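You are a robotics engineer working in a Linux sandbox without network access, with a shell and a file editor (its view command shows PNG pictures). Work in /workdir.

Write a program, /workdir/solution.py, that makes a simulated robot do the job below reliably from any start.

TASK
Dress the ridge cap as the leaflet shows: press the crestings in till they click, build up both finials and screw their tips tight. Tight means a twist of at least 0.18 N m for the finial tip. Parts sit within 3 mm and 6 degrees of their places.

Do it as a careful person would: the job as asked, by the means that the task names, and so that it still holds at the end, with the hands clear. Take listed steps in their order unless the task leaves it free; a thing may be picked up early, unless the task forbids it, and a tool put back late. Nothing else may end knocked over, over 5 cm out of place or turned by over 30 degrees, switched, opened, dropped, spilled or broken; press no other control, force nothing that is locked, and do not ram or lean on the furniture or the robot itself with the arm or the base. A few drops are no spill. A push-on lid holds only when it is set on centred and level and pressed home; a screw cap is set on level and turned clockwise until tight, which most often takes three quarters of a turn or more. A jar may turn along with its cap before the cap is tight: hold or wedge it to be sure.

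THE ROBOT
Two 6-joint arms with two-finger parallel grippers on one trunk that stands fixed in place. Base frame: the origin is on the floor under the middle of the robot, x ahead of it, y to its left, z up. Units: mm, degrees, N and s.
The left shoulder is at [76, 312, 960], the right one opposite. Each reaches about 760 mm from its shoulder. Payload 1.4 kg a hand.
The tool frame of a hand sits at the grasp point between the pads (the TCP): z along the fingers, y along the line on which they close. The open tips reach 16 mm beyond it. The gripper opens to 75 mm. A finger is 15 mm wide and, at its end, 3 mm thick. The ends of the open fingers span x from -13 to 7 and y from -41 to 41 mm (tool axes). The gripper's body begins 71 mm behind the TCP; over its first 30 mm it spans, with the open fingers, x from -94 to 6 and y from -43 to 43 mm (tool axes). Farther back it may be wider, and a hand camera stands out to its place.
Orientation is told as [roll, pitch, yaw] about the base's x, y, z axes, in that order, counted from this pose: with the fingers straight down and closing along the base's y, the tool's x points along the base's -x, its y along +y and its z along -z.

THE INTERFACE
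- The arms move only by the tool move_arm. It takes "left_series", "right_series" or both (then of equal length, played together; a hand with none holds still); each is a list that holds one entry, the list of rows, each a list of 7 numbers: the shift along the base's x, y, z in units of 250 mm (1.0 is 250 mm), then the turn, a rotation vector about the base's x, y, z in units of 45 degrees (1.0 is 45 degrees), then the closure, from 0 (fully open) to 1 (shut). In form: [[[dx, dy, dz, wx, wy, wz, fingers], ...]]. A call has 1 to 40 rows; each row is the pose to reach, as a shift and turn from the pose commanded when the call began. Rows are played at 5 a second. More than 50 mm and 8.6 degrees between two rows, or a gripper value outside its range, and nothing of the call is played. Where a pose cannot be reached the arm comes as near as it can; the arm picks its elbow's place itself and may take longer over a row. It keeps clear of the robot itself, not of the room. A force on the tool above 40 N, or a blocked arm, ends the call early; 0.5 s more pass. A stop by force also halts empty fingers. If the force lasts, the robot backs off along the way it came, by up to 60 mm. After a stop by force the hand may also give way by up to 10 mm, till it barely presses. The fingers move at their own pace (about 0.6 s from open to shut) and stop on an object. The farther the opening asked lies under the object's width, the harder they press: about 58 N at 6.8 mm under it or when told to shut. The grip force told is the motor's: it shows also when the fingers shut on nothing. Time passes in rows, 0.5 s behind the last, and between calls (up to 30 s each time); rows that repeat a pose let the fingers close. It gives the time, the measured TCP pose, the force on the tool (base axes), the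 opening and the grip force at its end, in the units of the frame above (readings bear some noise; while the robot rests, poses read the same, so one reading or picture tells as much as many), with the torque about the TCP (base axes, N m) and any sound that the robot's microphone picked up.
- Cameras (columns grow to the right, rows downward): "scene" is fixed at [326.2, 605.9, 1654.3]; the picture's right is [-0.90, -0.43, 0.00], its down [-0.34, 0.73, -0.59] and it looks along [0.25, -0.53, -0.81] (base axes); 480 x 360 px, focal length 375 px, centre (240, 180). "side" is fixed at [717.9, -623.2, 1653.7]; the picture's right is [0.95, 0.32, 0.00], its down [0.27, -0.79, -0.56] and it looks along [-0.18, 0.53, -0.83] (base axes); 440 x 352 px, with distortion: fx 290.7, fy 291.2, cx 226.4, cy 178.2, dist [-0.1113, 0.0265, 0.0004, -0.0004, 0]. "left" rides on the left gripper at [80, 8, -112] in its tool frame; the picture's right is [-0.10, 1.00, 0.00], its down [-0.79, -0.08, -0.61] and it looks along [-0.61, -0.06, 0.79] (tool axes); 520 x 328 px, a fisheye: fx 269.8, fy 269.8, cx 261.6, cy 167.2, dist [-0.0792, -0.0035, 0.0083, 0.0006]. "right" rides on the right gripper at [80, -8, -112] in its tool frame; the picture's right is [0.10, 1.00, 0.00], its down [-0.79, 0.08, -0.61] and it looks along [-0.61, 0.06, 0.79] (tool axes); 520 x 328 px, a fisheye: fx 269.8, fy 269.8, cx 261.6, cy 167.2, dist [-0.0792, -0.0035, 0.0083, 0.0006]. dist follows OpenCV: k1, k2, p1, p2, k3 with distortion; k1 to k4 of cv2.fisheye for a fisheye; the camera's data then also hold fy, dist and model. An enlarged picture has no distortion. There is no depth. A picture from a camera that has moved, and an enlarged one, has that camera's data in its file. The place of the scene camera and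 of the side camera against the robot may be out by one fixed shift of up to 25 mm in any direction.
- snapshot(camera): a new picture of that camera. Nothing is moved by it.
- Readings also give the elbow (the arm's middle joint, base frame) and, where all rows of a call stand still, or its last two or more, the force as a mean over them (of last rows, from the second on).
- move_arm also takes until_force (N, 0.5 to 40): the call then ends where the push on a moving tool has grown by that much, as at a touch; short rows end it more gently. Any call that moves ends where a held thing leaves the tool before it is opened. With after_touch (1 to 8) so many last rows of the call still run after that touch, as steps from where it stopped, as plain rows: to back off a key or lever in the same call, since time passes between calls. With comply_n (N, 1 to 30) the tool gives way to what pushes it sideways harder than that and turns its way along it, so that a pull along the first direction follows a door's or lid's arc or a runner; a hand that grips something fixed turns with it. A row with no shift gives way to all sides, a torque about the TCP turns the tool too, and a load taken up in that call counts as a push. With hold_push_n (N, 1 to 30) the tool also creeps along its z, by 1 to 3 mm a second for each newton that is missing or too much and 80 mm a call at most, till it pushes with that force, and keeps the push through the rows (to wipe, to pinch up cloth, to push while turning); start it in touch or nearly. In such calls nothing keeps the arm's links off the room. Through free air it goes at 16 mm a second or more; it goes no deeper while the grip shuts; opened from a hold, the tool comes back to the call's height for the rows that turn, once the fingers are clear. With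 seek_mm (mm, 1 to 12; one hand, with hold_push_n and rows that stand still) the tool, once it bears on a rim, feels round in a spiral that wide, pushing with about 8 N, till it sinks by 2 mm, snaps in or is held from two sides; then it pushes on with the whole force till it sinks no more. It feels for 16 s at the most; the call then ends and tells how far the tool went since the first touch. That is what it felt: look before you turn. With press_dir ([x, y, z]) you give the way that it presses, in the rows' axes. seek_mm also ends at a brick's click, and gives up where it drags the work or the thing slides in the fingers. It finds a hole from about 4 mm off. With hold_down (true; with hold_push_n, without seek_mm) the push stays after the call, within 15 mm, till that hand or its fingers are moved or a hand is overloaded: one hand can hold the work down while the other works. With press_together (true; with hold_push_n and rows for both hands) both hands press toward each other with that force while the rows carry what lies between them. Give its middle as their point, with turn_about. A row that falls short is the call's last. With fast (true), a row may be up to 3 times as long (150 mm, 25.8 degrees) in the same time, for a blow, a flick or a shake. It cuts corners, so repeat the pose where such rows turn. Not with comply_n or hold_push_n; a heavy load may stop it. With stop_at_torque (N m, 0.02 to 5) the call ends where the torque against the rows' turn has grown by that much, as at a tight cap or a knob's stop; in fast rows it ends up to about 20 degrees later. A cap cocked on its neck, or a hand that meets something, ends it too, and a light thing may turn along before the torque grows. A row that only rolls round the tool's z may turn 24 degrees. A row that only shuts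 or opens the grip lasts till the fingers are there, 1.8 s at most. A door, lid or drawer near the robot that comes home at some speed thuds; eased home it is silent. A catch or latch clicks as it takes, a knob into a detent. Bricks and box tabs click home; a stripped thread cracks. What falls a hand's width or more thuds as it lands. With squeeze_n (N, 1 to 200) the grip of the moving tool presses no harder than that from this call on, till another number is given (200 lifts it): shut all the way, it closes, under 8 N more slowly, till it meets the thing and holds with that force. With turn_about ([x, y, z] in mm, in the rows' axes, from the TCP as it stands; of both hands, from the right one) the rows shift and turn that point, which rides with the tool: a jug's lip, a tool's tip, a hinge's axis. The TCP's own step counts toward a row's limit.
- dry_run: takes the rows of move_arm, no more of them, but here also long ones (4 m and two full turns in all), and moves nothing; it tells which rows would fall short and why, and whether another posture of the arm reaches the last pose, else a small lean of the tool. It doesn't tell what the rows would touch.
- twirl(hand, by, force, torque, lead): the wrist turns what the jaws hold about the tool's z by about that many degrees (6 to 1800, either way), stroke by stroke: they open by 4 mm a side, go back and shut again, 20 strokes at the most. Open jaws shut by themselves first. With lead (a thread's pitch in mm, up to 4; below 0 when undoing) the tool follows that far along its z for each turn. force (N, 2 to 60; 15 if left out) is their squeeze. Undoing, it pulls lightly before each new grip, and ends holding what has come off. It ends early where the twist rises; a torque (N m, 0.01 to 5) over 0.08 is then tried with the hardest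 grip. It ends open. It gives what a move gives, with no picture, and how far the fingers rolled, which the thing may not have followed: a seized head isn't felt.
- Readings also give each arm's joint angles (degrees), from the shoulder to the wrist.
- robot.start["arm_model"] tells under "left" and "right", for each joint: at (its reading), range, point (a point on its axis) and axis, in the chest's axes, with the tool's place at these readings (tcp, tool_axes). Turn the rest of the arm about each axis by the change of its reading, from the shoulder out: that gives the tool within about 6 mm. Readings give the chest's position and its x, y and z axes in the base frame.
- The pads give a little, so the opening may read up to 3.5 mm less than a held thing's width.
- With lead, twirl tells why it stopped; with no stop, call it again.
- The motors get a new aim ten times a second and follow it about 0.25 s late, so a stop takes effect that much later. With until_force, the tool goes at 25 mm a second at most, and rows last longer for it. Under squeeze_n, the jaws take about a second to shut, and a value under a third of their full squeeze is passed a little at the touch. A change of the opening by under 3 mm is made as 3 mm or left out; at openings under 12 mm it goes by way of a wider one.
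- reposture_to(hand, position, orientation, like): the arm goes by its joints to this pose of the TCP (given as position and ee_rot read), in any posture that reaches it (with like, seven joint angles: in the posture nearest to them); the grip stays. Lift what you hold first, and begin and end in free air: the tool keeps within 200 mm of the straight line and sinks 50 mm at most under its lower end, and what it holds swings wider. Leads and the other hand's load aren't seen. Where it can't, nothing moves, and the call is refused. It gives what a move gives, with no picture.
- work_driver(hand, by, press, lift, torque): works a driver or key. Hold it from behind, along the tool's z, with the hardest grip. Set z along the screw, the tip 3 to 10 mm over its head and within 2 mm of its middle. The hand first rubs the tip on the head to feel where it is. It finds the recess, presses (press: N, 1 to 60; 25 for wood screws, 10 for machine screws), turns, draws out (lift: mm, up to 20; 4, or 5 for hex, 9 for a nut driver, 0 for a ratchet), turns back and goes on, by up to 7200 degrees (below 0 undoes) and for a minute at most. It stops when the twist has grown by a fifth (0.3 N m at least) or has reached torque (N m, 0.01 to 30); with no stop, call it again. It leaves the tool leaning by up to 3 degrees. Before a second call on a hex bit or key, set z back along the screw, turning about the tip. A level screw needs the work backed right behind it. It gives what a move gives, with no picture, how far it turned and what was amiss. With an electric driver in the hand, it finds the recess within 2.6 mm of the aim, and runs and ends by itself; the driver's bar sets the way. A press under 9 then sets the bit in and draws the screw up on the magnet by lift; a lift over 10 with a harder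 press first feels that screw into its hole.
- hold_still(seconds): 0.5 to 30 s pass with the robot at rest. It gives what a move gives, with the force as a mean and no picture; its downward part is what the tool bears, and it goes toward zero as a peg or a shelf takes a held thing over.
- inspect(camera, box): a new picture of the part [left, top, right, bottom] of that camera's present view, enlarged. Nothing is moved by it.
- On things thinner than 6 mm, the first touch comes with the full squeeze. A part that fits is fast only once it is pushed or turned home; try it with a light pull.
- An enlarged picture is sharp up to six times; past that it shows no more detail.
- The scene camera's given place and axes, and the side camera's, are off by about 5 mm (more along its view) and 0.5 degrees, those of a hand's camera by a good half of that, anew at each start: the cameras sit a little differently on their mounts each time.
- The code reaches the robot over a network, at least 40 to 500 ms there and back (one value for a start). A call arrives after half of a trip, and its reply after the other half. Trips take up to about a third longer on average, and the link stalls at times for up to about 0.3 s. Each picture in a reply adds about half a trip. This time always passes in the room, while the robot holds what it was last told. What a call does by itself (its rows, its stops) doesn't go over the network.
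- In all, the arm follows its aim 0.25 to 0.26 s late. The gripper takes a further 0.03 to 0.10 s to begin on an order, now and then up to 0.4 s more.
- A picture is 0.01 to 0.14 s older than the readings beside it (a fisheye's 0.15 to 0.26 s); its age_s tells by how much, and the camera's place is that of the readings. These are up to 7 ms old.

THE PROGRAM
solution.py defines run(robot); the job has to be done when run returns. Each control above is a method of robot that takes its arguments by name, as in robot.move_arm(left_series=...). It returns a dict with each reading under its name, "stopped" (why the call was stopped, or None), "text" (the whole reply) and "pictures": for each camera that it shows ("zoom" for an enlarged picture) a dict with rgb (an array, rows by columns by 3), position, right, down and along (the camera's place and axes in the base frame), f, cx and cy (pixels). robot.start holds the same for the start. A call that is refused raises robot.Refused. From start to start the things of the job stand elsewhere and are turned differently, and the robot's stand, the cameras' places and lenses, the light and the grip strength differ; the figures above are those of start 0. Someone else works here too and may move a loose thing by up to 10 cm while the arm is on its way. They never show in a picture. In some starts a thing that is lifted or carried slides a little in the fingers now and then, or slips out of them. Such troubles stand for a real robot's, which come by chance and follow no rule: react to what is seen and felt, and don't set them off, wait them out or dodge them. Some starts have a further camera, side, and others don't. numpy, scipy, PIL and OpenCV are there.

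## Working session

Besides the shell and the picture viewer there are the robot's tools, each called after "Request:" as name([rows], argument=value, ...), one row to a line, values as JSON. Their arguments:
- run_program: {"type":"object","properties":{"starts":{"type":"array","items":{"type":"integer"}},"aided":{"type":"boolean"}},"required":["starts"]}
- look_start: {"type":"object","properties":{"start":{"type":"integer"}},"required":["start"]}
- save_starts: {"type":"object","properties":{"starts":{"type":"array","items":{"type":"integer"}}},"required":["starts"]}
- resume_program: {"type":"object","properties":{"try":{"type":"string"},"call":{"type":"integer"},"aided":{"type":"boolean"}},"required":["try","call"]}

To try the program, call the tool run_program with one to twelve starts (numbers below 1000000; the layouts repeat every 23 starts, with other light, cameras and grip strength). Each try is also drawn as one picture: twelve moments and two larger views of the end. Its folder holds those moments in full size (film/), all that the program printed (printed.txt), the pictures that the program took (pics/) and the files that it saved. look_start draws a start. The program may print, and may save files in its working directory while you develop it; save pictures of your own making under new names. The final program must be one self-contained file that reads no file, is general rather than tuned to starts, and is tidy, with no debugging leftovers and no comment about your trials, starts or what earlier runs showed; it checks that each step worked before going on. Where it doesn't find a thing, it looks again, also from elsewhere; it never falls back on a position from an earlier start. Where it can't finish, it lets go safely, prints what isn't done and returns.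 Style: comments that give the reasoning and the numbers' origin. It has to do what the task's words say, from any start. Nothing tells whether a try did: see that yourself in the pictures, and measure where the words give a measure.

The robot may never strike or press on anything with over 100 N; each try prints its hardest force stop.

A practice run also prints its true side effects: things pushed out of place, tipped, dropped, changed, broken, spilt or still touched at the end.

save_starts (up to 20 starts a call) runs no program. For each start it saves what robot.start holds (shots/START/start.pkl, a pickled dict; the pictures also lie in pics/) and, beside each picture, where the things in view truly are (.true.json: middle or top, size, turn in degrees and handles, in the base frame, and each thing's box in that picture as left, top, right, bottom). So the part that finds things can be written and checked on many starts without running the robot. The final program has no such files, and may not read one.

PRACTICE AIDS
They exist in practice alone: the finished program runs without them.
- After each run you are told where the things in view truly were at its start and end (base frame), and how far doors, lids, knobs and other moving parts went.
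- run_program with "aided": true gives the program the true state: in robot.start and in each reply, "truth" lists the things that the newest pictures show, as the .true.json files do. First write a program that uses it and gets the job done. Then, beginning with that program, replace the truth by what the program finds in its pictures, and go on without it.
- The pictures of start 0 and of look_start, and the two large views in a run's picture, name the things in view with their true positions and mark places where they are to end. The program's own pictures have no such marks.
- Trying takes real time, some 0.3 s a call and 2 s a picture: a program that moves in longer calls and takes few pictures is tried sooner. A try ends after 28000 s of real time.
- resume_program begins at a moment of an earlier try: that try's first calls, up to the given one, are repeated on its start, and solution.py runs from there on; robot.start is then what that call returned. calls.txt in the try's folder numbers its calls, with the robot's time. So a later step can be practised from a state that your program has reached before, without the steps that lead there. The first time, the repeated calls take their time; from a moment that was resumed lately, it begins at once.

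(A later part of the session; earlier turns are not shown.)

```bash
cd /workdir && cat src/30_pictures.py src/40_belief.py
```

```text
# ---------------------------------------------------------------- pictures

class View:
    """One picture with its lens, and the edges in it."""

    def __init__(self, picture):
        self.rgb = picture["rgb"]
        self.size = np.array(self.rgb.shape[1::-1])
        U, _, V = np.linalg.svd(np.column_stack([picture[k] for k in ("right", "down", "along")]))
        self.told_pose = pose(picture["position"], U @ V)
        self.focal = np.array([picture["f"], picture.get("fy", picture["f"])])
        self.centre = np.array([picture["cx"], picture["cy"]]) - 0.5
        self.fisheye = None
        if picture.get("model") == "fisheye":
            self.fisheye = np.r_[picture["dist"][::-1], 1.0]
        # The root evens out the contrast of edges in light and in shade.
        self.image = cv2.GaussianBlur(np.sqrt(self.rgb.astype(np.float32) * 255), (0, 0), 0.8)
        self._edge_maps = {}

    def pixels(self, points):
        """Where points of the camera's frame show in the picture."""
        across, depth = points[..., :2], points[..., 2:]
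        if self.fisheye is None:
            return across / np.maximum(depth, 1e-3) * self.focal + self.centre
        r = np.linalg.norm(across, axis=-1, keepdims=True) + 1e-9
        angle = np.arctan2(r, depth)
        bent = angle * np.polyval(self.fisheye, np.minimum(angle, 1.4) ** 2)
        return across * bent / r * self.focal + self.centre

    def rays(self, pixels):
        """The directions, in the camera's frame, in which pixels of the fisheye look."""
        m = (np.asarray(pixels, float) - self.centre) / self.focal
        angle = bent = np.linalg.norm(m, axis=-1, keepdims=True)
        for _ in range(8):
            angle = bent / np.polyval(self.fisheye, np.minimum(angle, 1.4) ** 2)
        return np.concatenate([unit(m) * np.sin(angle), np.cos(angle)], -1)

    def shows(self, points, margin=3):
        at = self.pixels(points)
        # The fisheye's picture turns black some 60 degrees off its axis.
        return ((at > margin) & (at < self.size - 1 - margin)).all(-1) & (unit(points)[..., 2] > 0.5)

    def edge_offsets(self, at, normals, sign, reach):
        """How far along its normal each point has its likeliest edge, and that edge's strength.

        sign is 1 where the picture should get darker along the normal, -1 brighter, 0 either.
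        """
        steps = np.arange(-reach - 2, reach + 2.1)
        along = normals[:, ::-1] * (-1, 1)
        profile = 0
        for aside in (-2, 0, 2):
            P = ((at + aside * along)[:, None] + steps[:, None] * normals[:, None]).astype(np.float32)
            profile += cv2.remap(self.image, P[..., 0], P[..., 1], cv2.INTER_LINEAR,
                                 borderMode=cv2.BORDER_REPLICATE) / 3
        slope = (profile[:, 2:] - profile[:, :-2]) / 2
        strength = np.sqrt((slope ** 2).mean(2))
        before, here, after = strength[:, :-2], strength[:, 1:-1], strength[:, 2:]
        steps = steps[2:-2]
        peak = np.where((here >= before) & (here > after), here, 0)
        merit = peak / (peak + 2.5) * np.exp(-0.5 * (steps / (0.7 * reach)) ** 2)
        merit *= np.where(slope[:, 1:-1, 2] * sign[:, None] > 0, 0.5, 1)
        best = np.arange(len(at)), merit.argmax(1)
        curve = np.minimum(before[best] - 2 * here[best] + after[best], -1e-6)
        offset = steps[best[1]] + np.clip(0.5 * (before[best] - after[best]) / curve, -0.5, 0.5)
        return offset, peak[best]

    def edge_maps(self, shrink):
        """How much of an edge there is near each pixel of the picture shrunk by that factor.

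        Maps 0 to 15 are for the ways in which it may get brighter, 16 to 23 for edges of either
        sign. The mean over all ways is taken off, so that clutter earns nothing.
        """
        if shrink not in self._edge_maps:
            small = cv2.resize(self.image, None, fx=1 / shrink, fy=1 / shrink,
                               interpolation=cv2.INTER_AREA).min(2)
            gx, gy = cv2.Sobel(small, cv2.CV_32F, 1, 0) / 8, cv2.Sobel(small, cv2.CV_32F, 0, 1) / 8
            size = np.hypot(gx, gy) + 1e-3
            maps = []
            for a in np.arange(16, dtype=np.float32) * np.float32(np.pi / 8):
                m = size / (size + 4) * np.maximum((gx * np.cos(a) + gy * np.sin(a)) / size, 0) ** 6
                maps.append(cv2.GaussianBlur(cv2.dilate(m, np.ones((3, 3))), (0, 0), 1))
            maps = np.array(maps)
            opposite = np.roll(maps, 8, 0)
            maps = np.concatenate([np.maximum(maps, 0.5 * opposite),
                                   0.7 * np.maximum(maps, opposite)[:8]]) - maps.mean(0)
            maps[:, [0, -1]] = maps[:, :, [0, -1]] = 0
            self._edge_maps[shrink] = maps
        return self._edge_maps[shrink]


def hidden(points, solids):
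    """Which points of the camera's frame lie behind any of the solids (shape, pose)."""
    result = np.zeros(len(points), bool)
    distance = np.linalg.norm(points, axis=1)
    rays = points / distance[:, None]
    for shape, T in solids:
        middle = apply(T, shape.middle)
        near = np.nonzero(~result & (np.linalg.norm(np.cross(rays, middle), axis=1) < shape.radius))[0]
        if len(near):
            t = apply(T, shape.corners)[shape.triangles[shape.facing(T)]]
            walls = np.cross(t, np.roll(t, -1, 1))
            a, b, c = (rays[near] @ walls[:, k].T for k in range(3))
            i, j = np.nonzero((a <= 0) & (b <= 0) & (c <= 0))
            depth = (walls[j, 0] * t[j, 2]).sum(1) / (a[i, j] + b[i, j] + c[i, j] - 1e-12)
            result[near[i[(depth > 0) & (depth < distance[near[i]] - 0.6)]]] = True
    return result


Contour = namedtuple("Contour", "own points at normals rim sign")


def contour(view, shape, T, others=(), most=300):
    """Points on the outline and the creases of a shape, as far as the view should show them.

    They come in the shape's own frame, in the camera's and in pixels, with outward normals.
    """
    front = shape.facing(T)[shape.faces_at]
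    rim = front[:, 0] != front[:, 1]
    edges = np.nonzero(rim | (shape.creased & front[:, 0]))[0]
    A, B = (apply(T, shape.corners[shape.edges[edges, k]]) for k in (0, 1))
    length = np.linalg.norm(unit(A) - unit(B), axis=1) * view.focal[0]
    ends = np.cumsum(length)
    stations = np.arange(2, ends[-1], 4.0)
    i = np.searchsorted(ends, stations)
    points = B[i] + (A - B)[i] * ((ends[i] - stations) / length[i])[:, None]
    keep = np.nonzero(view.shows(points))[0]
    keep = keep[::1 + len(keep) // (2 * most)]
    keep = keep[~hidden(points[keep], [*others, (shape, T)])]
    i, points = i[keep], points[keep]
    at = view.pixels(points)
    normals = unit(view.pixels(points + 0.01 * unit(B - A)[i]) - at)[:, ::-1] * (1, -1)
    outward = shape.normals[shape.faces_at[edges[i]]].sum(1) @ T[:3, :3].T
    flip = (normals * (view.pixels(points + 0.01 * outward) - at)).sum(1) < 0
    normals[flip] *= -1
    return Contour(apply(inverse(T), points), points, at, normals, rim[edges[i]],
                   (rim * shape.tone)[edges[i]])

# ---------------------------------------------------------------- what is believed

class Belief:
    """One Gaussian over all that is known only roughly: the arms' errors and the things' poses.

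    Every picture ties the arm that took it to the things in it, so each sharpens the other.
    """

    def __init__(self):
        self.mean, self.cov = np.zeros(0), np.zeros((0, 0))

    def add(self, sigma, mean=0.0):
        slot = np.arange(len(sigma)) + len(self.mean)
        self.mean, self.cov = np.pad(self.mean, (0, len(slot))), np.pad(self.cov, (0, len(slot)))
        self.reset(slot, sigma, mean)
        return slot

    def reset(self, slot, sigma, mean=0.0):
        self.mean[slot] = mean
        self.cov[slot], self.cov[:, slot] = 0, 0
        self.loosen(slot, sigma)

    def loosen(self, slot, sigma):
        self.cov[slot, slot] += np.square(sigma)

    def fade(self, slot, sigma, kept):
        """Lets errors that wander within sigma keep only that share of their value."""
        self.mean[slot] *= kept
        self.cov[slot] *= np.reshape(kept, (-1, 1))
        self.cov[:, slot] *= kept
        self.loosen(slot, sigma * np.sqrt(1 - np.square(kept)))


class Thing:
    """A part or the ridge. Its pose is in the room or, while it is held, in that hand's frame."""

    def __init__(self, belief):
        self.belief, self.slot = belief, belief.add(np.ones(6))
        self.kind, self.guess, self.holder = None, np.eye(4), None
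        self.fitted = False

    @property
    def shape(self):
        return SHAPES[self.kind]

    def put(self, T, shift, rise, tilt, yaw, holder=None):
        """Starts afresh from that pose, with these doubts (mm and degrees)."""
        self.guess, self.holder = T, holder
        self.belief.reset(self.slot, self.doubts(shift, rise, tilt, yaw))

    def doubts(self, shift, rise, tilt, yaw):
        turned = self.kind in FINIAL[1:]
        return np.array([shift, shift, rise, tilt, tilt, 0.01 if turned else yaw])

    def at(self, mean=None):
        return self.guess @ nudge((self.belief.mean if mean is None else mean)[self.slot])
```

```bash
cd /workdir && cat src/50_arm.py
```

```text
# ---------------------------------------------------------------- an arm

JOINTS = [0, 1, 3, 4, 5, 6]      # the third of the seven readings belongs to no joint
OPEN = 75.0

# Measured on the arms: how many degrees the aim must lead a joint before friction lets it move,
# and how many N m each further degree puts on it.
FRICTION_LEAD = np.array([0.42, 1.6, 0.95, 1.1, 0.8, 0.8])
STIFFNESS = np.array([1.35, 1.35, 1.35, 0.18, 0.18, 0.18])
# What is left of a joint's error, in degrees, once its offset, sag and play are accounted for.
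WANDER = np.array([0.12, 0.12, 0.15, 0.2, 0.2, 0.2])
# How far a joint may come to rest off its goal, and how far it turns to take up its play.
JITTER = np.array([0.1, 0.25, 0.3, 0.35, 0.16, 0.14])
BACKLASH = 0.3
SWAY = np.full(3, 0.5)           # the same for the trunk, in mm


class Arm:
    """Moves one arm by its joints, against their friction, and knows where the hand truly is.

    Joint angles are always those that the motors read. Poses are true ones in the room.
    """

    def __init__(self, robot, name, belief):
        self.robot, self.name, self.belief = robot, name, belief
        self.side = 1 if name == "left" else -1
        start = robot.start
        model = start["arm_model"][name]
        chest = pose(start["chest position"], np.transpose(start["chest axes"]))
        self.zero = np.array(model["at"])[JOINTS]
        self.limits = np.array(model["range"])[JOINTS].T
        self.points = apply(chest, model["point"])[JOINTS]
        self.axes = unit(np.array(model["axis"])[JOINTS] @ chest[:3, :3].T)
        tool_axes = Rotation.from_matrix(np.transpose(model["tool_axes"])).as_matrix()
        self.zero_pose = chest @ pose(model["tcp"], tool_axes)

        self.offset = belief.add([1, 1, 1, 2.5, 2.5, 2.5])              # degrees
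        # Degrees per N m of weight, and degrees by which a link trails its motor.
        self.sag = belief.add([0.01, 0.1, 0.1, 0.3, 0.3, 0.01], [0, 0, 0, 0.4, 0.3, 0])
        self.play = belief.add([0.04, 0.03, 0.03, 0.06, 0.08, 0.08], [-0.1, 0, 0, -0.08, -0.15, -0.13])
        self.wander = belief.add(WANDER)
        self.base = belief.add([2, 2, 6])                               # mm
        self.sway = belief.add(SWAY)
        self.mount = belief.add([3, 3, 3, 0.3, 0.3, 0.3])               # the camera on the hand

        self.q, self.way = self.zero, np.zeros(6)
        self.note(start)
        self.told_mount = inverse(self.told_pose(start)) @ View(start["pictures"][name]).told_pose
        self.aim = self.q
        self.lead, self.droop = FRICTION_LEAD, np.zeros(6)
        self.closure, self.held, self.unseen = 0.0, None, np.zeros(6)

    # ------------------------------------------------------------ kinematics

    def chain(self, q):
        """The tool's pose, and each joint's point and axis, of a faultless arm."""
        R, t = np.eye(3), np.zeros(3)
        points, axes = np.empty((6, 3)), np.empty((6, 3))
        for j in range(6):
            points[j], axes[j] = R @ self.points[j] + t, R @ self.axes[j]
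            R = R @ turn(self.axes[j] * (q[j] - self.zero[j]))
            t = points[j] - R @ self.points[j]
        return pose(t, R) @ self.zero_pose, points, axes

    def rates(self, q):
        """The tool's pose, and its shift (mm) and turn (degrees) per degree of each joint."""
        T, points, axes = self.chain(q)
        return T, np.vstack([np.radians(np.cross(axes, T[:3, 3] - points)).T, axes.T])

    def solve(self, goal, q):
        """The faultless arm's angles for a pose, from q on, and by how many mm they miss it."""
        weight = np.array([1, 1, 1, 3, 3, 3])      # a degree counts as 3 mm
        for _ in range(40):
            T, J = self.rates(q)
            miss = weight * np.r_[goal[:3, 3] - T[:3, 3], turn_of(goal @ inverse(T))]
            if np.linalg.norm(miss) < 0.02:
                break
            J = J * weight[:, None]
            step = np.linalg.solve(J.T @ J + 0.003 * np.eye(6), J.T @ miss)
            q, before = np.clip(q + step * min(1, 20 / np.abs(step).max()), *self.limits), q
            if np.abs(q - before).max() < 0.001:
                break
        return q, np.linalg.norm(miss)

    def weight_torques(self, q):
        """Roughly what the arm's own weight puts on each joint, in N m."""
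        T, points, axes = self.chain(q)
        places, newtons = np.vstack([points[2:], apply(T, (-40, 0, -90))]), [12, 9, 4, 4, 7]
        return np.array([sum(w * np.cross(p - points[j], -UP) @ axes[j] for w, p in
                             list(zip(newtons, places))[max(j - 1, 0):]) for j in range(6)]) / 1000

    def errors(self, torques, mean):
        return (mean[self.offset] + mean[self.sag] * torques + mean[self.play] * self.way
                + mean[self.wander])

    def true_chain(self, q, mean, torques=None):
        torques = self.weight_torques(q) if torques is None else torques
        T, points, axes = self.chain(q + self.errors(torques, mean))
        shift = mean[self.base] + mean[self.sway]
        return pose(shift) @ T, points + shift, axes

    def tool(self, q=None):
        """Where the hand truly is, or would be at these readings."""
        return self.true_chain(self.q if q is None else q, self.belief.mean)[0]

    def joints_for(self, goal, near=None):
        """The readings at which the hand truly has that pose, and how far they miss it."""
        mean = self.belief.mean
        true, miss = self.solve(pose(-mean[self.base] - mean[self.sway]) @ goal,
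                                self.q if near is None else near)
        return true - self.errors(self.weight_torques(true - mean[self.offset]), mean), miss

    def room_in_joints(self, q):
        """Degrees to the nearest joint limit."""
        return min((q - self.limits[0]).min(), (self.limits[1] - q).min())

    # ------------------------------------------------------------ readings

    def told_pose(self, reply):
        R = Rotation.from_euler("xyz", reply[self.name + "_ee_rot"], degrees=True).as_matrix()
        return pose(reply[self.name + "_position"], R @ hand_axes(0, 0))

    def note(self, reply):
        self.reply = reply
        self.width = reply[self.name + "_grip_width"]
        self.squeeze = reply[self.name + "_grasp_force"]
        self.note_pose(self.told_pose(reply), np.array(reply[self.name + "_joint angles"])[JOINTS])

    def note_pose(self, told, near):
        # The pose is told in finer steps than the angles are, so they are taken from it.
        self.q = self.solve(told, near)[0]

    # ------------------------------------------------------------ moving

    def send(self, aims, closures, **options):
        """Plays joint aims, with rows put in where a step is longer than a row may be."""
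        aims = np.clip(aims, self.limits[0] + 0.5, self.limits[1] - 0.5)
        poses, grips = [self.chain(self.aim)[0]], [self.closure]
        for aim, closure in zip(aims, closures):
            A, B = poses[-1], self.chain(aim)[0]
            n = 1 + int(max(np.linalg.norm(B[:3, 3] - A[:3, 3]) / 48,
                            np.linalg.norm(turn_of(B @ inverse(A))) / 8.3))
            poses += [between(A, B, k / n) for k in range(1, n + 1)]
            grips += [closure] * n
        before, self.sounds = self.q, ""
        for first in range(0, len(poses) - 1, 40):
            A = poses[first]
            rows = [[*(B[:3, 3] - A[:3, 3]) / 250, *turn_of(B @ inverse(A)) / 45, grip]
                    for B, grip in list(zip(poses, grips))[first + 1:first + 41]]
            reply = self.robot.move_arm(**{self.name + "_series": [np.array(rows).tolist()]}, **options)
            self.note(reply)
            self.sounds += reply["text"]
            done = not reply["stopped"] and not any("out of reach" in key for key in reply)
            if not done:
                break
        # After a stop the robot takes the pose that it measures as its new aim.
        self.aim = aims[-1] if done else self.q
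        self.closure = closures[-1]
        self.unseen += np.abs(self.q - before)
        return done

    def sync(self):
        """Makes the robot's aim known: rows only ever tell it how to change."""
        self.aim = self.q
        self.note(self.robot.reposture_to(
            hand=self.name, position=list(self.reply[self.name + "_position"]),
            orientation=list(self.reply[self.name + "_ee_rot"]),
            like=list(self.reply[self.name + "_joint angles"])))

    def follow(self, path, width=None, free=True, push=None, **options):
        """Takes the joints through a list of angles, each aim led on by what friction holds back.

        A joint that is to stand still gets no lead, so its friction holds it. With push the aims
        are set off by what the joints need to put that force on the tool. In free air the leads
        are learnt from where the joints come to rest.
        """
        before = at = self.q
        aims, way = [], np.zeros(6)
        for q in path:
            moves = np.abs(q - at) > 0.04
            way, at = np.where(moves, np.sign(q - at), way), np.where(moves, q, at)
            aims.append(q + self.droop + way * self.lead)
            if push is not None:
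                aims[-1] = aims[-1] + self.yield_under(push, q)
        closure = self.closure if width is None else 1 - np.clip(width / OPEN, 0, 1)
        done = self.send(aims + aims[-1:], [closure] * (len(aims) + 1), **options)
        for step in np.diff([before, *(path if len(path) > 1 else [self.q])], axis=0):
            self.way = np.clip(self.way + 2 * step / BACKLASH, -1, 1)
        if done and free:
            short = np.clip(way * (path[-1] - self.q), -1, 1)
            # A joint that didn't move at all may need much more than it fell short by.
            short += 0.2 * FRICTION_LEAD * (way != 0) * (np.abs(self.q - before) < 0.06)
            self.droop = np.clip(self.droop + 0.2 * way * short, -FRICTION_LEAD, FRICTION_LEAD)
            self.lead = np.clip(self.lead + 0.3 * short, 0.6 * FRICTION_LEAD, 1.6 * FRICTION_LEAD)
        return done

    def rest(self):
        """Takes the lead off the aims, so that the joints stop creeping, and waits a little:
        a picture shows the room as it was a quarter of a second before."""
        if np.abs(self.aim - self.q - self.droop).max() > 0.3:
            self.send([self.q + self.droop] * 2, [self.closure] * 2)

    def off_by(self, goal, point, tolerance):
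        """How a point of the hand misses its place at the goal, in shares of the tolerances
        (three shifts, three turns), and how each joint changes that."""
        T = self.tool()
        J = self.rates(self.q)[1]
        J[:3] += np.radians(np.cross(J[3:].T, T[:3, :3] @ point)).T
        miss = np.r_[apply(goal, point) - apply(T, point), turn_of(goal @ inverse(T))]
        return miss / tolerance, J / np.reshape(tolerance, (6, 1))

    def settle(self, goal, point, tolerance, tries=10):
        """Nudges the joints till the readings put a point of the hand at its place.

        Every joint that is moved comes to rest a little off, so only those are moved that gain
        more than that. Returns the largest miss, as a share of its tolerance.
        """
        for _ in range(tries):
            miss, J = self.off_by(goal, point, tolerance)
            if np.abs(miss).max() < 1:
                break
            choices = []
            for joints in (list(c) for n in range(1, 7) for c in combinations(range(6), n)):
                step, A = np.zeros(6), J[:, joints]
                step[joints] = np.linalg.solve(A.T @ A + 0.05 * np.eye(len(joints)), A.T @ miss)
                risk = 0.2 * np.square(A * JITTER[joints]).sum() + 0.05 * step @ step
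                choices.append((np.square(miss - J @ step).sum() + risk, step))
            self.follow([self.q + min(choices, key=lambda choice: choice[0])[1]])
        return np.abs(self.off_by(goal, point, tolerance)[0]).max()

    def yield_under(self, force, q):
        """By how many degrees the joints' aims must lie ahead for the tool to put out that force."""
        return np.degrees(self.rates(q)[1][:3].T @ force) / 1000 / STIFFNESS

    def line(self, goals, step=25.0):
        """Joint angles along straight lines through the poses, at about step mm a row."""
        path, A = [self.q], self.tool()
        for B in goals:
            length = max(np.linalg.norm(B[:3, 3] - A[:3, 3]), 5 * np.linalg.norm(turn_of(B @ inverse(A))))
            n = 1 + int(length / step)
            for k in range(1, n + 1):
                path.append(self.joints_for(between(A, B, k / n), path[-1])[0])
            A = B
        return path[1:]

    def go(self, *goals, step=25.0, **options):
        return self.follow(self.line(goals, step), **options)

    def grip(self, width, **options):
        """Sets the fingers and waits for them, with the arm's aim as it is."""
        self.send([self.aim] * 5, [1 - np.clip(width / OPEN, 0, 1)] * 5, **options)
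```

```bash
cd /workdir && cat src/60_eyes.py src/65_room.py
```

```text
# ---------------------------------------------------------------- seeing

def twist_rates(T):
    """Turns a small motion in the frame T into one about the camera's origin, in its axes."""
    R = T[:3, :3]
    return np.block([[R, np.radians(np.cross(T[:3, 3], R.T)).T], [np.zeros((3, 3)), R]])


def pixel_rates(view, outline):
    """How the outline's pixels move with a small motion in the camera's frame: points x 2 x 6."""
    shifts = np.stack([view.pixels(outline.points + 0.01 * e) - outline.at for e in np.eye(3)], -1) / 0.01
    return np.concatenate([shifts, np.radians(np.cross(outline.points[:, None], shifts))], -1)


class Look:
    """The pictures that one hand takes from one pose, and what follows from them."""

    def __init__(self, arm, things):
        self.arm, self.belief, self.things = arm, arm.belief, things
        arm.rest()
        self.wide = View(arm.robot.snapshot(camera=arm.name)["pictures"][arm.name])
        self.views = [self.wide]
        arm.note_pose(self.wide.told_pose @ inverse(arm.told_mount), arm.q)
        self.torques = arm.weight_torques(arm.q)
        # Any move takes up the joints' play anew, and a long one changes all of their wander.
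        kept = np.exp(-0.15 * (arm.unseen > 0.05) - arm.unseen.max() / 25)
        self.belief.fade(arm.wander, WANDER, kept)
        self.belief.fade(arm.sway, SWAY, np.full(3, kept.min()))
        arm.unseen = np.zeros(6)
        self.quality, self.seen = {}, {}

    def camera(self, mean=None):
        mean = self.belief.mean if mean is None else mean
        tool = self.arm.true_chain(self.arm.q, mean, self.torques)[0]
        return tool @ self.arm.told_mount @ nudge(mean[self.arm.mount])

    def layout(self, mean):
        """For each thing and finger: its shape, its pose in the camera's frame, and how that
        pose moves with the belief. Also the solids of the hand that screen them."""
        arm = self.arm
        tool, points, axes = arm.true_chain(arm.q, mean, self.torques)
        hand = inverse(arm.told_mount @ nudge(mean[arm.mount]))
        room = hand @ inverse(tool)
        on_hand = np.zeros((6, len(mean)))
        on_hand[:, arm.mount] = -np.eye(6)
        axes = axes @ room[:3, :3].T
        joints = -np.vstack([np.radians(np.cross(apply(room, points), axes)).T, axes.T])
        in_room = on_hand.copy()
        for slot, factor in ((arm.offset, 1), (arm.wander, 1), (arm.sag, self.torques), (arm.play, arm.way)):
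            in_room[:, slot] = joints * factor
        in_room[:3, arm.base] = in_room[:3, arm.sway] = -room[:3, :3]

        items = {}
        for thing in self.things:
            if thing.holder in (None, arm):
                frame, rates = (hand, on_hand.copy()) if thing.holder else (room, in_room.copy())
                T = frame @ thing.at(mean)
                rates[:, thing.slot] = twist_rates(pose(T[:3, 3], (frame @ thing.guess)[:3, :3]))
                items[thing] = thing.shape, T, rates
        screens = {"palm": (PALM, hand)}
        for side in (1, -1):
            T = hand @ pose((0, side * arm.width / 2, 0))
            items[side], screens[side] = (FINGERS[side], T, on_hand), (FINGER_SCREENS[side], T)
        screens.update({key: item[:2] for key, item in items.items() if key not in screens})
        return items, screens

    def outlines(self, views, targets, mean, most=300):
        items, screens = self.layout(mean)
        for view in views:
            for target in targets:
                shape, T, rates = items[target]
                if view.shows(apply(T, shape.corners), -60).any():
                    others = [solid for key, solid in screens.items() if key != target]
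                    outline = contour(view, shape, T, others, most)
                    if len(outline.at) >= 8:
                        yield view, target, outline, rates

    def enlarge(self, point, half):
        """Takes an enlarged picture of what lies within half mm of a point of the room."""
        point = apply(inverse(self.camera()), point)
        size = self.wide.size
        reach = np.clip(half * self.wide.focal[0] / np.linalg.norm(point), 44, size[1] / 2 - 1)
        middle = np.clip(self.wide.pixels(point), reach, size - reach)
        box = np.r_[middle - reach, middle + reach].astype(int).tolist()
        self.views.append(View(self.arm.robot.inspect(camera=self.arm.name, box=box)["pictures"]["zoom"]))
        return self.views[-1]

    def search(self, view, targets, draws=3000, finest=1, boldness=1.0):
        """Searches all that the belief allows for the best match of the outlines with the edges.

        It breeds from the best of many random draws, on ever finer edge maps. Returns the belief's
        mean for the best match, and its score.
        """
        mean = self.belief.mean
        found = list(self.outlines([view], targets, mean, 100))
        if not found:
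            return mean, 0.0
        thin = slice(None, None, 1 + sum(len(outline.at) for _, _, outline, _ in found) // 250)
        at, normals, sign = (np.concatenate([getattr(outline, field) for _, _, outline, _ in found])[thin]
                             for field in ("at", "normals", "sign"))
        root = np.linalg.cholesky(self.belief.cov) * boldness
        moves = np.concatenate([pixel_rates(view, outline) @ (rates @ root)
                                for _, _, outline, rates in found])[thin]
        # Only the few mixes of unknowns that move the outlines most are searched.
        U, spread, mixes = np.linalg.svd(moves.reshape(2 * len(at), -1), full_matrices=False)
        moves, mixes = (U[:, :7] * spread[:7]).T.astype(np.float32), mixes[:7]
        spread = spread[:7] / np.sqrt(len(at))
        way = np.round(np.arctan2(normals[:, 1], normals[:, 0]) / (np.pi / 8)).astype(int)
        layer = np.where(sign == 0, 16 + way % 8, (way + 8 * (sign > 0)) % 16)

        random = np.random.default_rng(0)
        crowd = random.normal(size=(draws, len(spread)))
        shrink = max(finest, 2 ** int(np.log2(max(np.linalg.norm(spread) / 6, 1))))
        while shrink >= finest:
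            maps = view.edge_maps(shrink)
            for _ in range(4):
                P = ((crowd.astype(np.float32) @ moves).reshape(len(crowd), -1, 2) + at + 0.5) / shrink
                P = np.clip(P.astype(np.int32), 0, np.array(maps.shape[:0:-1]) - 1)
                score = maps[layer, P[..., 1], P[..., 0]].mean(1) - 0.004 * (crowd ** 2).sum(1)
                best = crowd[np.argsort(-score)[:max(draws // 100, 15)]]
                scatter = 0.5 / np.hypot(spread / (1.5 * shrink), 2)
                young = np.repeat(best, 12, 0)
                crowd = np.vstack([best, young + random.normal(size=young.shape) * scatter])
            shrink //= 2
        return mean + root @ (best[0] @ mixes), score.max()

    def refine(self, views, targets, mean, reaches=(6, 4, 3, 2)):
        """Draws the outlines onto the nearest edges, sought within ever fewer pixels.

        Returns the new mean and covariance. self.quality then tells for each target which share
        of its outline lies on an edge, and self.seen how many points that was judged by.
        """
        prior = np.linalg.inv(self.belief.cov)
        for reach in reaches:
            H, pull = prior.copy(), prior @ (self.belief.mean - mean)
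            hits, self.seen = dict.fromkeys(targets, 0.0), dict.fromkeys(targets, 0.0)
            for view, target, outline, rates in self.outlines(views, targets, mean):
                # The shapes are right to about 0.15 mm and the edges to about half a pixel.
                grain = max(0.55, 0.15 * view.focal[0] / np.linalg.norm(outline.points, axis=1).mean())
                offset, strength = view.edge_offsets(outline.at, outline.normals, outline.sign,
                                                     round(reach * grain / 0.55))
                sigma = grain * max(1, reach / 2)
                weight = np.clip((strength - 0.5) / 3, 0, 1) / (1 + (offset / sigma) ** 2) ** 2
                # Neighbouring points share their errors, so a long outline counts for few of them.
                weight *= min(0.5, 30 / len(offset)) / sigma ** 2
                J = (pixel_rates(view, outline) * outline.normals[..., None]).sum(1)
                H += rates.T @ (J.T * weight @ J) @ rates
                pull += rates.T @ (J.T @ (weight * offset))
                worth = np.where(outline.rim, 1, 0.4)
                hits[target] += worth @ ((np.abs(offset) < 2 * grain) & (strength > 1))
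                self.seen[target] += worth.sum()
            cov = np.linalg.inv(H)
            mean = mean + cov @ pull
        self.quality = {target: hits[target] / max(self.seen[target], 1) for target in targets}
        return mean, (cov + cov.T) / 2

    def accept(self, views, targets, mean, reaches=(6, 4, 3, 2)):
        self.belief.mean, self.belief.cov = self.refine(views, targets, mean, reaches)

    def on_level(self, pixels, height):
        """The points at that height over the table which pixels of the wide picture show."""
        camera = self.camera()
        rays = self.wide.rays(pixels) @ camera[:3, :3].T
        return camera[:3, 3] + rays * (TABLE + height - camera[2, 3]) / np.minimum(rays[..., 2:], -0.05)

    def masks(self):
        """Which pixels of the wide picture are white, which dark, and which show the work area
        with nothing known in front of it."""
        pixels = np.stack(np.meshgrid(*[np.arange(n) for n in self.wide.size]), -1)
        points = self.on_level(pixels, 0)
        free = (points[..., 0] > 400) & (points[..., 0] < 950) & (np.abs(points[..., 1]) < 680)
        points = apply(inverse(self.camera()), points)
        free &= self.wide.shows(points)
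        screened = hidden(points[::2, ::2].reshape(-1, 3), self.layout(self.belief.mean)[1].values())
        screened = screened.reshape(free[::2, ::2].shape).astype(np.uint8)
        free &= cv2.resize(cv2.dilate(screened, np.ones((5, 5))), self.wide.size) == 0
        rgb = cv2.GaussianBlur(self.wide.rgb, (0, 0), 0.7).astype(float)
        # Most of the work area is bare mat. The parts are about twice or half as bright.
        mat = np.median(rgb[free], 0) if free.any() else np.full(3, 128)
        white = rgb.min(2) > 1.42 * mat.min()
        return white, rgb.max(2) < 0.62 * mat.max(), free

# ---------------------------------------------------------------- room to move

def planes_around(points):
    return np.unique(ConvexHull(points).equations.round(4), axis=0)


def gap_to(planes, points):
    """How near the points come to a convex solid; below zero they reach into it."""
    return (points @ planes[:, :3].T + planes[:, 3]).max(1).min(initial=1000)


CLOUDS = {kind: shape.cloud() for kind, shape in SHAPES.items()}
# A cresting's share of its rack, and the cleats that hold the ridge.
RACK = Shape([block((-40, 40, -18, 18, -RACK_TOP), (-40, 40, -18, 18, -1))]).cloud()
CLEATS = Shape([block((-80, 80, -75, 75, 0), (-80, 80, -75, 75, 8)),
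                block((-252, 252, -32, 32, 0), (-252, 252, -32, 32, 6))]).cloud(8)

# The gripper's body as the robot's description gives it, the wider part behind it, and the stalk
# of the camera. The camera itself is taken for a ball; on the table it stops 16 mm up.
BODY = [np.array(list(product(*spans))) for spans in (
    ((-94, 6), (-43, 43), (-101, -71)), ((-94, 6), (-62, 62), (-240, -101)), ((0, 70), (-16, 16), (-122, -102)))]
BODY_PLANES = [planes_around(corners) for corners in BODY]
CAMERA_RADIUS = 17.0
FINGER_PLANES = [planes_around(FINGERS[1].corners[4 * a:4 * b]) for a, b in ((0, 3), (2, 4), (3, 7))]


def bounds_of(shape):
    """The planes of an upright twelve-sided prism round a shape."""
    normals = np.array([turn((0, 0, a))[0] for a in range(0, 360, 30)] + [UP, -UP])
    return np.c_[normals, -(shape.corners @ normals.T).max(0)]


BOUNDS = {kind: bounds_of(shape) for kind, shape in SHAPES.items()}


def gaps(arm, T, width, cloud):
    """How near the fingers, and the rest of the hand, come to a cloud of points.

    The table counts for the rest of the hand only, since the fingertips are set to it on purpose.
    """
    camera = arm.told_mount[:3, 3]
    points = apply(inverse(T), cloud[np.square(cloud - T[:3, 3]).sum(1) < 260 ** 2])
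    folded = points[np.square(points).sum(1) < 130 ** 2]
    folded[:, 1] = np.abs(folded[:, 1]) - width / 2
    to_camera = min(np.linalg.norm(points - camera, axis=1).min(initial=1000), apply(T, camera)[2] - TABLE)
    return (min(gap_to(planes, folded) for planes in FINGER_PLANES),
            min(to_camera - CAMERA_RADIUS, *(gap_to(planes, points) for planes in BODY_PLANES)))


def drawn_in(arm, T):
    """The pose, moved toward the shoulder as far as it takes to keep the elbow bent."""
    inward = unit((arm.points[0] - T[:3, 3]) * (1, 1, 0))
    for shift in range(0, 200, 10):
        q, miss = arm.joints_for(pose(shift * inward) @ T)
        if miss < 1 and q[2] > 28:
            return pose(shift * inward) @ T
    return T


def route(arm, goal, cloud):
    """Poses to the goal: up, across at the least height that is clear, and down."""
    start = arm.tool()
    for height in np.arange(min(start[2, 3], goal[2, 3]), 1080, 15):
        A, B = (T if T[2, 3] >= height else drawn_in(arm, raised(T, height - T[2, 3])) for T in (start, goal))
        n = 2 + int(max(np.linalg.norm(B[:3, 3] - A[:3, 3]), 3 * np.linalg.norm(turn_of(B @ inverse(A)))) / 15)
        if all(clear_by(arm, between(A, B, share), cloud) > 18 for share in np.linspace(0, 1, n)[1:-1]):
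            break
    return [A, B, goal]


def clear_by(arm, T, cloud):
    """The least gap round the hand and what it holds."""
    lowest = apply(T, FINGERS[1].corners)[:, 2].min()
    least = min(gaps(arm, T, arm.width if arm.held else OPEN, cloud))
    if arm.held:
        load = T @ arm.held.at()
        lowest = min(lowest, apply(load, arm.held.shape.corners)[:, 2].min())
        least = min(least, gap_to(BOUNDS[arm.held.kind], apply(inverse(load), cloud)))
    return min(least, lowest - TABLE)
```

```bash
cd /workdir && cat src/70_survey.py src/75_plans.py src/80_skills.py
```

```text
# ---------------------------------------------------------------- finding the things

# Places of the tool (x, y to the arm's side, z, lean, bearing to the arm's side) from which its
# camera overlooks its half of the table. All are well above the rods and the leaflet.
LOOKOUTS = [(470, 150, 1010, 22, 0), (385, 160, 1000, 15, 0), (385, 400, 1000, 15, 0),
            (530, 400, 1000, 27, 0), (500, 300, 1010, 25, -25), (480, 500, 1000, 25, 30)]
PARKED = (330, 480, 1020, 30, 25)
SURE = 0.55          # this share of an outline on edges proves a thing; wrong shapes reach 0.4


def beside(arm, x, y, z, lean, bearing):
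    return pose((x, arm.side * y, z), hand_axes(lean, arm.side * bearing))


class Trouble(Exception):
    """A step can't be done as things stand."""


class Bench:
    """The arms, and the things on the table as far as they have been found."""

    def __init__(self, robot):
        self.belief = Belief()
        self.arms = [Arm(robot, name, self.belief) for name in ("left", "right")]
        self.ridge = Thing(self.belief)
        self.spare = [Thing(self.belief) for _ in range(2 * len(HEIGHT) + 1)]
        self.things, self.racks = [], []

    def cloud(self, *left_out):
        """Points on all that the hands have to keep clear of."""
        return np.vstack([apply(self.ridge.at(), CLEATS)]
                         + [apply(self.ridge.at() @ T, RACK) for T in self.racks]
                         + [apply(thing.at(), CLOUDS[thing.kind]) for thing in self.things
                            if not thing.holder and thing not in left_out])

    def travel(self, arm, goal, width=None):
        arm.go(*route(arm, goal, self.cloud()), width=width)

    def look(self, arm, *spots):
        """Fits the arm and the known things to a wide picture, and then to enlarged ones of the
        spots (a point of the room, and how many mm round it)."""
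        look = Look(arm, self.things)
        for thing in self.things:
            self.belief.loosen(thing.slot, thing.doubts(0.25, 0.05, 0.03, 0.1))
        # Nothing is taken for settled, or an early misfit would never be shaken off.
        self.belief.loosen(arm.offset, [0.05, 0.05, 0.05, 0.1, 0.1, 0.1])
        self.belief.loosen(arm.base, 0.3)
        targets = [thing for thing in self.things if thing.holder is None]
        look.accept([look.wide], targets, look.search(look.wide, targets)[0])
        if arm.held:
            self.belief.loosen(arm.held.slot, arm.held.doubts(0.5, 0.5, 1, 0.5))
            look.accept([look.wide], [arm.held], look.search(look.wide, [arm.held], boldness=2)[0])
            targets.append(arm.held)
        if spots:
            look.accept([look.enlarge(*spot) for spot in spots], targets, self.belief.mean)
        return look

    def calibrate(self, arm):
        """Finds from the open fingers how the camera sits on the hand."""
        look = Look(arm, [])
        mean = look.search(look.wide, [1, -1])[0]
        look.accept([look.wide], [1, -1], mean)
        for side in (1, -1):
            look.enlarge(apply(arm.tool(), (0, side * arm.width / 2, -5)), 35)
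        look.accept(look.views, [1, -1], self.belief.mean)
        return min(look.quality.values()) > 0.5

    def find_ridge(self, arm):
        """Looks for a white bar of the ridge's size, and proves it by the ridge's outline."""
        look = Look(arm, self.things)
        white, _, free = look.masks()
        cell = 5
        grid = np.stack(np.meshgrid(np.arange(400, 950, cell), np.arange(-500, 500, cell), TABLE + 30), -1)[:, :, 0]
        at = look.wide.pixels(apply(inverse(look.camera()), grid)).astype(np.float32)
        plan = cv2.remap(((white - 0.4) * free).astype(np.float32), at[..., 0], at[..., 1], cv2.INTER_LINEAR)
        around = np.stack(np.meshgrid(*[np.arange(-40, 41) * cell] * 2, 0), -1)[:, :, 0]
        guesses = []
        for yaw in range(0, 180, 6):
            beyond = (np.abs(apply(standing(0, 0, 0, -yaw), around)[..., :2]) - (152, 48)).max(-1)
            inside, outside = beyond < 0, (beyond > 10) & (beyond < 35)
            match = cv2.filter2D(plan, -1, inside / inside.sum() - outside / outside.sum(),
                                 borderType=cv2.BORDER_CONSTANT)
            guesses.append((match.max(), *grid.reshape(-1, 3)[match.argmax(), :2], yaw))
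        ridge, results = self.ridge, []
        ridge.kind = "ridge"
        look.things = [ridge]
        for _, x, y, yaw in sorted(guesses)[-4:]:
            ridge.put(standing(x, y, TABLE, yaw), 20, 0.1, 0.05, 5)
            mean = look.refine([look.wide], [ridge], look.search(look.wide, [ridge], 20000)[0],
                               (10, 8, 6, 4, 3, 2))[0]
            results.append((look.quality[ridge], len(results), ridge.guess, mean))
        quality, _, guess, mean = max(results)
        if quality > 0.45:
            ridge.put(guess, 20, 0.1, 0.05, 5)
            look.accept([look.wide], [ridge], mean, (3, 2))
            self.things.append(ridge)
        return quality > 0.45

    def identify(self, look, pixel):
        """Tries every part's shape on an enlarged picture of a spot, and keeps one that fits."""
        view = look.enlarge(look.on_level(pixel, 25), 65)
        thing, trials = self.spare[-1], []
        look.things = self.things + [thing]

        def suppose(kind, yaw):
            thing.kind = kind
            foot = RACK_TOP if kind in CRESTINGS else 0
            R = turn((0, 0, yaw))
            x, y, _ = look.on_level(pixel, foot + 0.4 * HEIGHT[kind]) - R @ thing.shape.middle
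            thing.put(pose((x, y, TABLE + foot), R), 9, 1, 0.2, 10)

        for kind in HEIGHT:
            for yaw in range(0, 360 if kind == "hood" else 180 if kind in CRESTINGS else 1, 30):
                suppose(kind, yaw)
                trials.append((look.search(view, [thing], 800, finest=4)[1], kind, yaw))
        results = []
        for _, kind, yaw in sorted(trials)[-4:]:
            suppose(kind, yaw)
            mean = look.refine([view], [thing], look.search(view, [thing], finest=2)[0], (8, 6, 4, 3, 2))[0]
            results.append((look.quality[thing] * (look.seen[thing] > 40), kind, yaw, len(results), mean))
        quality, kind, yaw, _, mean = max(results)
        look.things = self.things
        if quality < SURE:
            return None
        suppose(kind, yaw)
        self.things.append(self.spare.pop())
        look.accept([view], [thing], mean, (3, 2))
        # There are two of each kind, so a third, or one on the same spot, was known before.
        twins = [other for other in self.things if other.kind == kind and other is not thing]
        apart = {other: np.linalg.norm(other.at()[:3, 3] - thing.at()[:3, 3])
                 for other in twins if not other.fitted and not other.holder}
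        if apart and (len(twins) > 1 or min(apart.values()) < 25):
            self.forget(min(apart, key=apart.get))
        elif len(twins) > 1:
            self.forget(thing)
        return thing

    def forget(self, thing):
        self.things.remove(thing)
        self.spare.append(thing)

    def discover(self, look):
        """Identifies the white and the dark spots of the wide picture that nothing explains."""
        white, dark, free = look.masks()
        spots = ((white | dark) & free).astype(np.uint8)
        eye = look.camera()[:3, 3]
        # The leaflet is one large patch once its print is bridged.
        count, labels, stats, middles = cv2.connectedComponentsWithStats(
            cv2.morphologyEx(spots, cv2.MORPH_CLOSE, np.ones((3, 3))))
        scale = np.linalg.norm(look.on_level(middles[1:], 25) - eye, axis=1) / look.wide.focal[0]
        area = np.r_[0, stats[1:, cv2.CC_STAT_AREA] * scale ** 2]
        spots &= ((area > 200) & (area < 12000))[labels]
        for _ in range(16):
            depth = cv2.distanceTransform(spots, cv2.DIST_L2, 3)
            if depth.max() < 2.5:
                break
            pixel = np.array(np.unravel_index(depth.argmax(), depth.shape)[::-1], float)
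            scale = np.linalg.norm(look.on_level(pixel, 25) - eye) / look.wide.focal[0]
            patch = np.argwhere(spots & (labels == labels.flat[depth.argmax()]))[:, ::-1]
            for _ in range(3):
                near = patch[np.linalg.norm(patch - pixel, axis=1) * scale < 45]
                pixel = near.mean(0)
            if len(near) * scale ** 2 > 200 and scale < 2.2 and self.identify(look, pixel):
                spots &= look.masks()[2]
                near = near[np.linalg.norm(near - pixel, axis=1) * scale < 10]
            spots[near[:, 1], near[:, 0]] = 0

    def missing(self):
        return [kind for kind in HEIGHT if sum(thing.kind == kind for thing in self.things) < 2]

    def survey(self):
        for arm in self.arms:
            arm.sync()
            for k, lookout in enumerate(LOOKOUTS):
                if k >= 4:
                    break
                arm.go(beside(arm, *lookout), step=40, width=OPEN)
                if k == 0:
                    self.calibrate(arm)
                if self.ridge not in self.things and not self.find_ridge(arm):
                    continue
                self.discover(self.look(arm))
            arm.go(beside(arm, *PARKED), step=40)
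        self.racks = [inverse(self.ridge.at()) @ thing.at() for thing in self.things if thing.kind in CRESTINGS]

# ---------------------------------------------------------------- choosing how to hold a part

PAD = np.array([1.0, 0.0, 9.0])      # the middle of the fingertips' pads, in the tool's frame

# How high on the part the pads' middle is set, how wide the part is there, and by how much the
# fingers open beyond that. The fingertips' corners lie about 9 mm below the pads' middle, and so
# just clear the table, the hood's slope, the lily's curls and the clover's lower leaves.
Grip = namedtuple("Grip", "height width spare")
GRIPS = dict(lily=Grip(59.5, 21.8, 12), clover=Grip(55, 22, 10), ring=Grip(26, 37, 12),
             hood=Grip(52, 33.6, 16), washer=Grip(10, 34.2, 16), pedestal=Grip(37, 27.4, 16),
             globe=Grip(23, 48.2, 14), collar=Grip(10.5, 34.2, 16), tip=Grip(12.5, 28.2, 16))
LETTING_GO = 5.0     # mm by which the fingers open to let a part go

Plan = namedtuple("Plan", "cost arm part goal take put")


def upright(T):
    return standing(*T[:3, 3], heading(T[:3, 0]))


def holding(kind, lean, bearing):
    """The tool's pose in the frame of the part that it holds."""
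    R = hand_axes(lean, bearing)
    return pose(GRIPS[kind].height * UP - R @ PAD, R)


def shortfall(value, least, ample):
    """0 for an ample value, rising to 1 at the least that will do, and endless below that."""
    return np.inf if value < least else (max(ample - value, 0) / (ample - least)) ** 2


def strain(arm, T):
    """How awkward a pose is. With the elbow bent by under 50 degrees the arm trembles as it moves."""
    q, miss = arm.joints_for(T, arm.zero)
    if miss > 0.5:
        return np.inf
    return (shortfall(arm.room_in_joints(np.r_[q[:2], 90, q[3:]]), 3, 15) + 2 * shortfall(q[2], 10, 62)
            + 0.05 * ((q[4] - 90) / 30) ** 2)


def stances(arm, kind, T, lean, width, rise, cloud):
    """The cost of each bearing, in the part's frame, from which the hand can hold the part at T
    and rise with it."""
    costs = {}
    outward = heading(T[:3, 3] - arm.points[0]) - heading(T[:3, 0])
    for bearing in (-90, 90) if kind in CRESTINGS else range(0, 360, 10):
        if abs(wrap(bearing - outward)) < 80:
            tool = T @ holding(kind, lean, bearing)
            cost = strain(arm, tool) + strain(arm, raised(tool, rise))
            if cost < np.inf:
                fingers, body = gaps(arm, tool, width, cloud)
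                costs[bearing] = cost + shortfall(fingers, 0, 8) + 2 * shortfall(body, 3, 18)
    return {bearing: cost for bearing, cost in costs.items() if cost < np.inf}


def plans(arm, part, goal, rise, cloud):
    """Ways to take a part and bring it to its goal with the same lean of the hand.

    Only the hood has a front, so only it must be held from the same side at both ends.
    """
    kind, grip = part.kind, GRIPS[part.kind]
    for lean in np.arange(30, 70, 2.5):
        takes = stances(arm, kind, upright(part.at()), lean, grip.width + grip.spare, 15, cloud)
        puts = takes and stances(arm, kind, goal, lean, grip.width + LETTING_GO, rise, cloud)
        for a, b in product(takes, puts):
            if a == b or kind != "hood":
                yield Plan(takes[a] + puts[b] + 0.01 * lean, arm, part, goal,
                           holding(kind, lean, a), holding(kind, lean, b))

# ---------------------------------------------------------------- handling a part

def middle_of(part):
    T = part.holder.tool() @ part.at() if part.holder else part.at()
    return apply(T, part.shape.middle)


class Fitter(Bench):
    """Takes the parts and fits them."""

    def take(self, plan):
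        arm, part, grip = plan.arm, plan.part, GRIPS[plan.part.kind]

        def stance(rise=0):
            return raised(upright(part.at()) @ plan.take, rise)

        # The fingertips stay 15 mm over the part till it has been seen to be still there.
        self.travel(arm, stance(HEIGHT[part.kind] - grip.height + 24), grip.width + grip.spare)
        self.belief.loosen(part.slot, part.doubts(2, 0.5, 0.3, 2))
        look = self.look(arm, (middle_of(part), part.shape.radius + 12))
        if look.quality[part] < 0.4:
            raise Trouble(f"the {part.kind} isn't where it was")
        arm.go(stance(6), step=8)
        for rise in (5, 0):
            self.look(arm, (middle_of(part), part.shape.radius + 12))
            arm.settle(stance(rise), PAD, (1.5, 1.5, 1.0, 1.5, 1.5, 1.5))
        arm.grip(0)
        held = inverse(arm.tool()) @ part.at()
        part.put(held, 1, 1, 1, 1, arm)
        arm.held = part
        arm.go(raised(arm.tool(), 30), step=5, free=False)
        return self.look(arm, (middle_of(part), part.shape.radius + 15))
```

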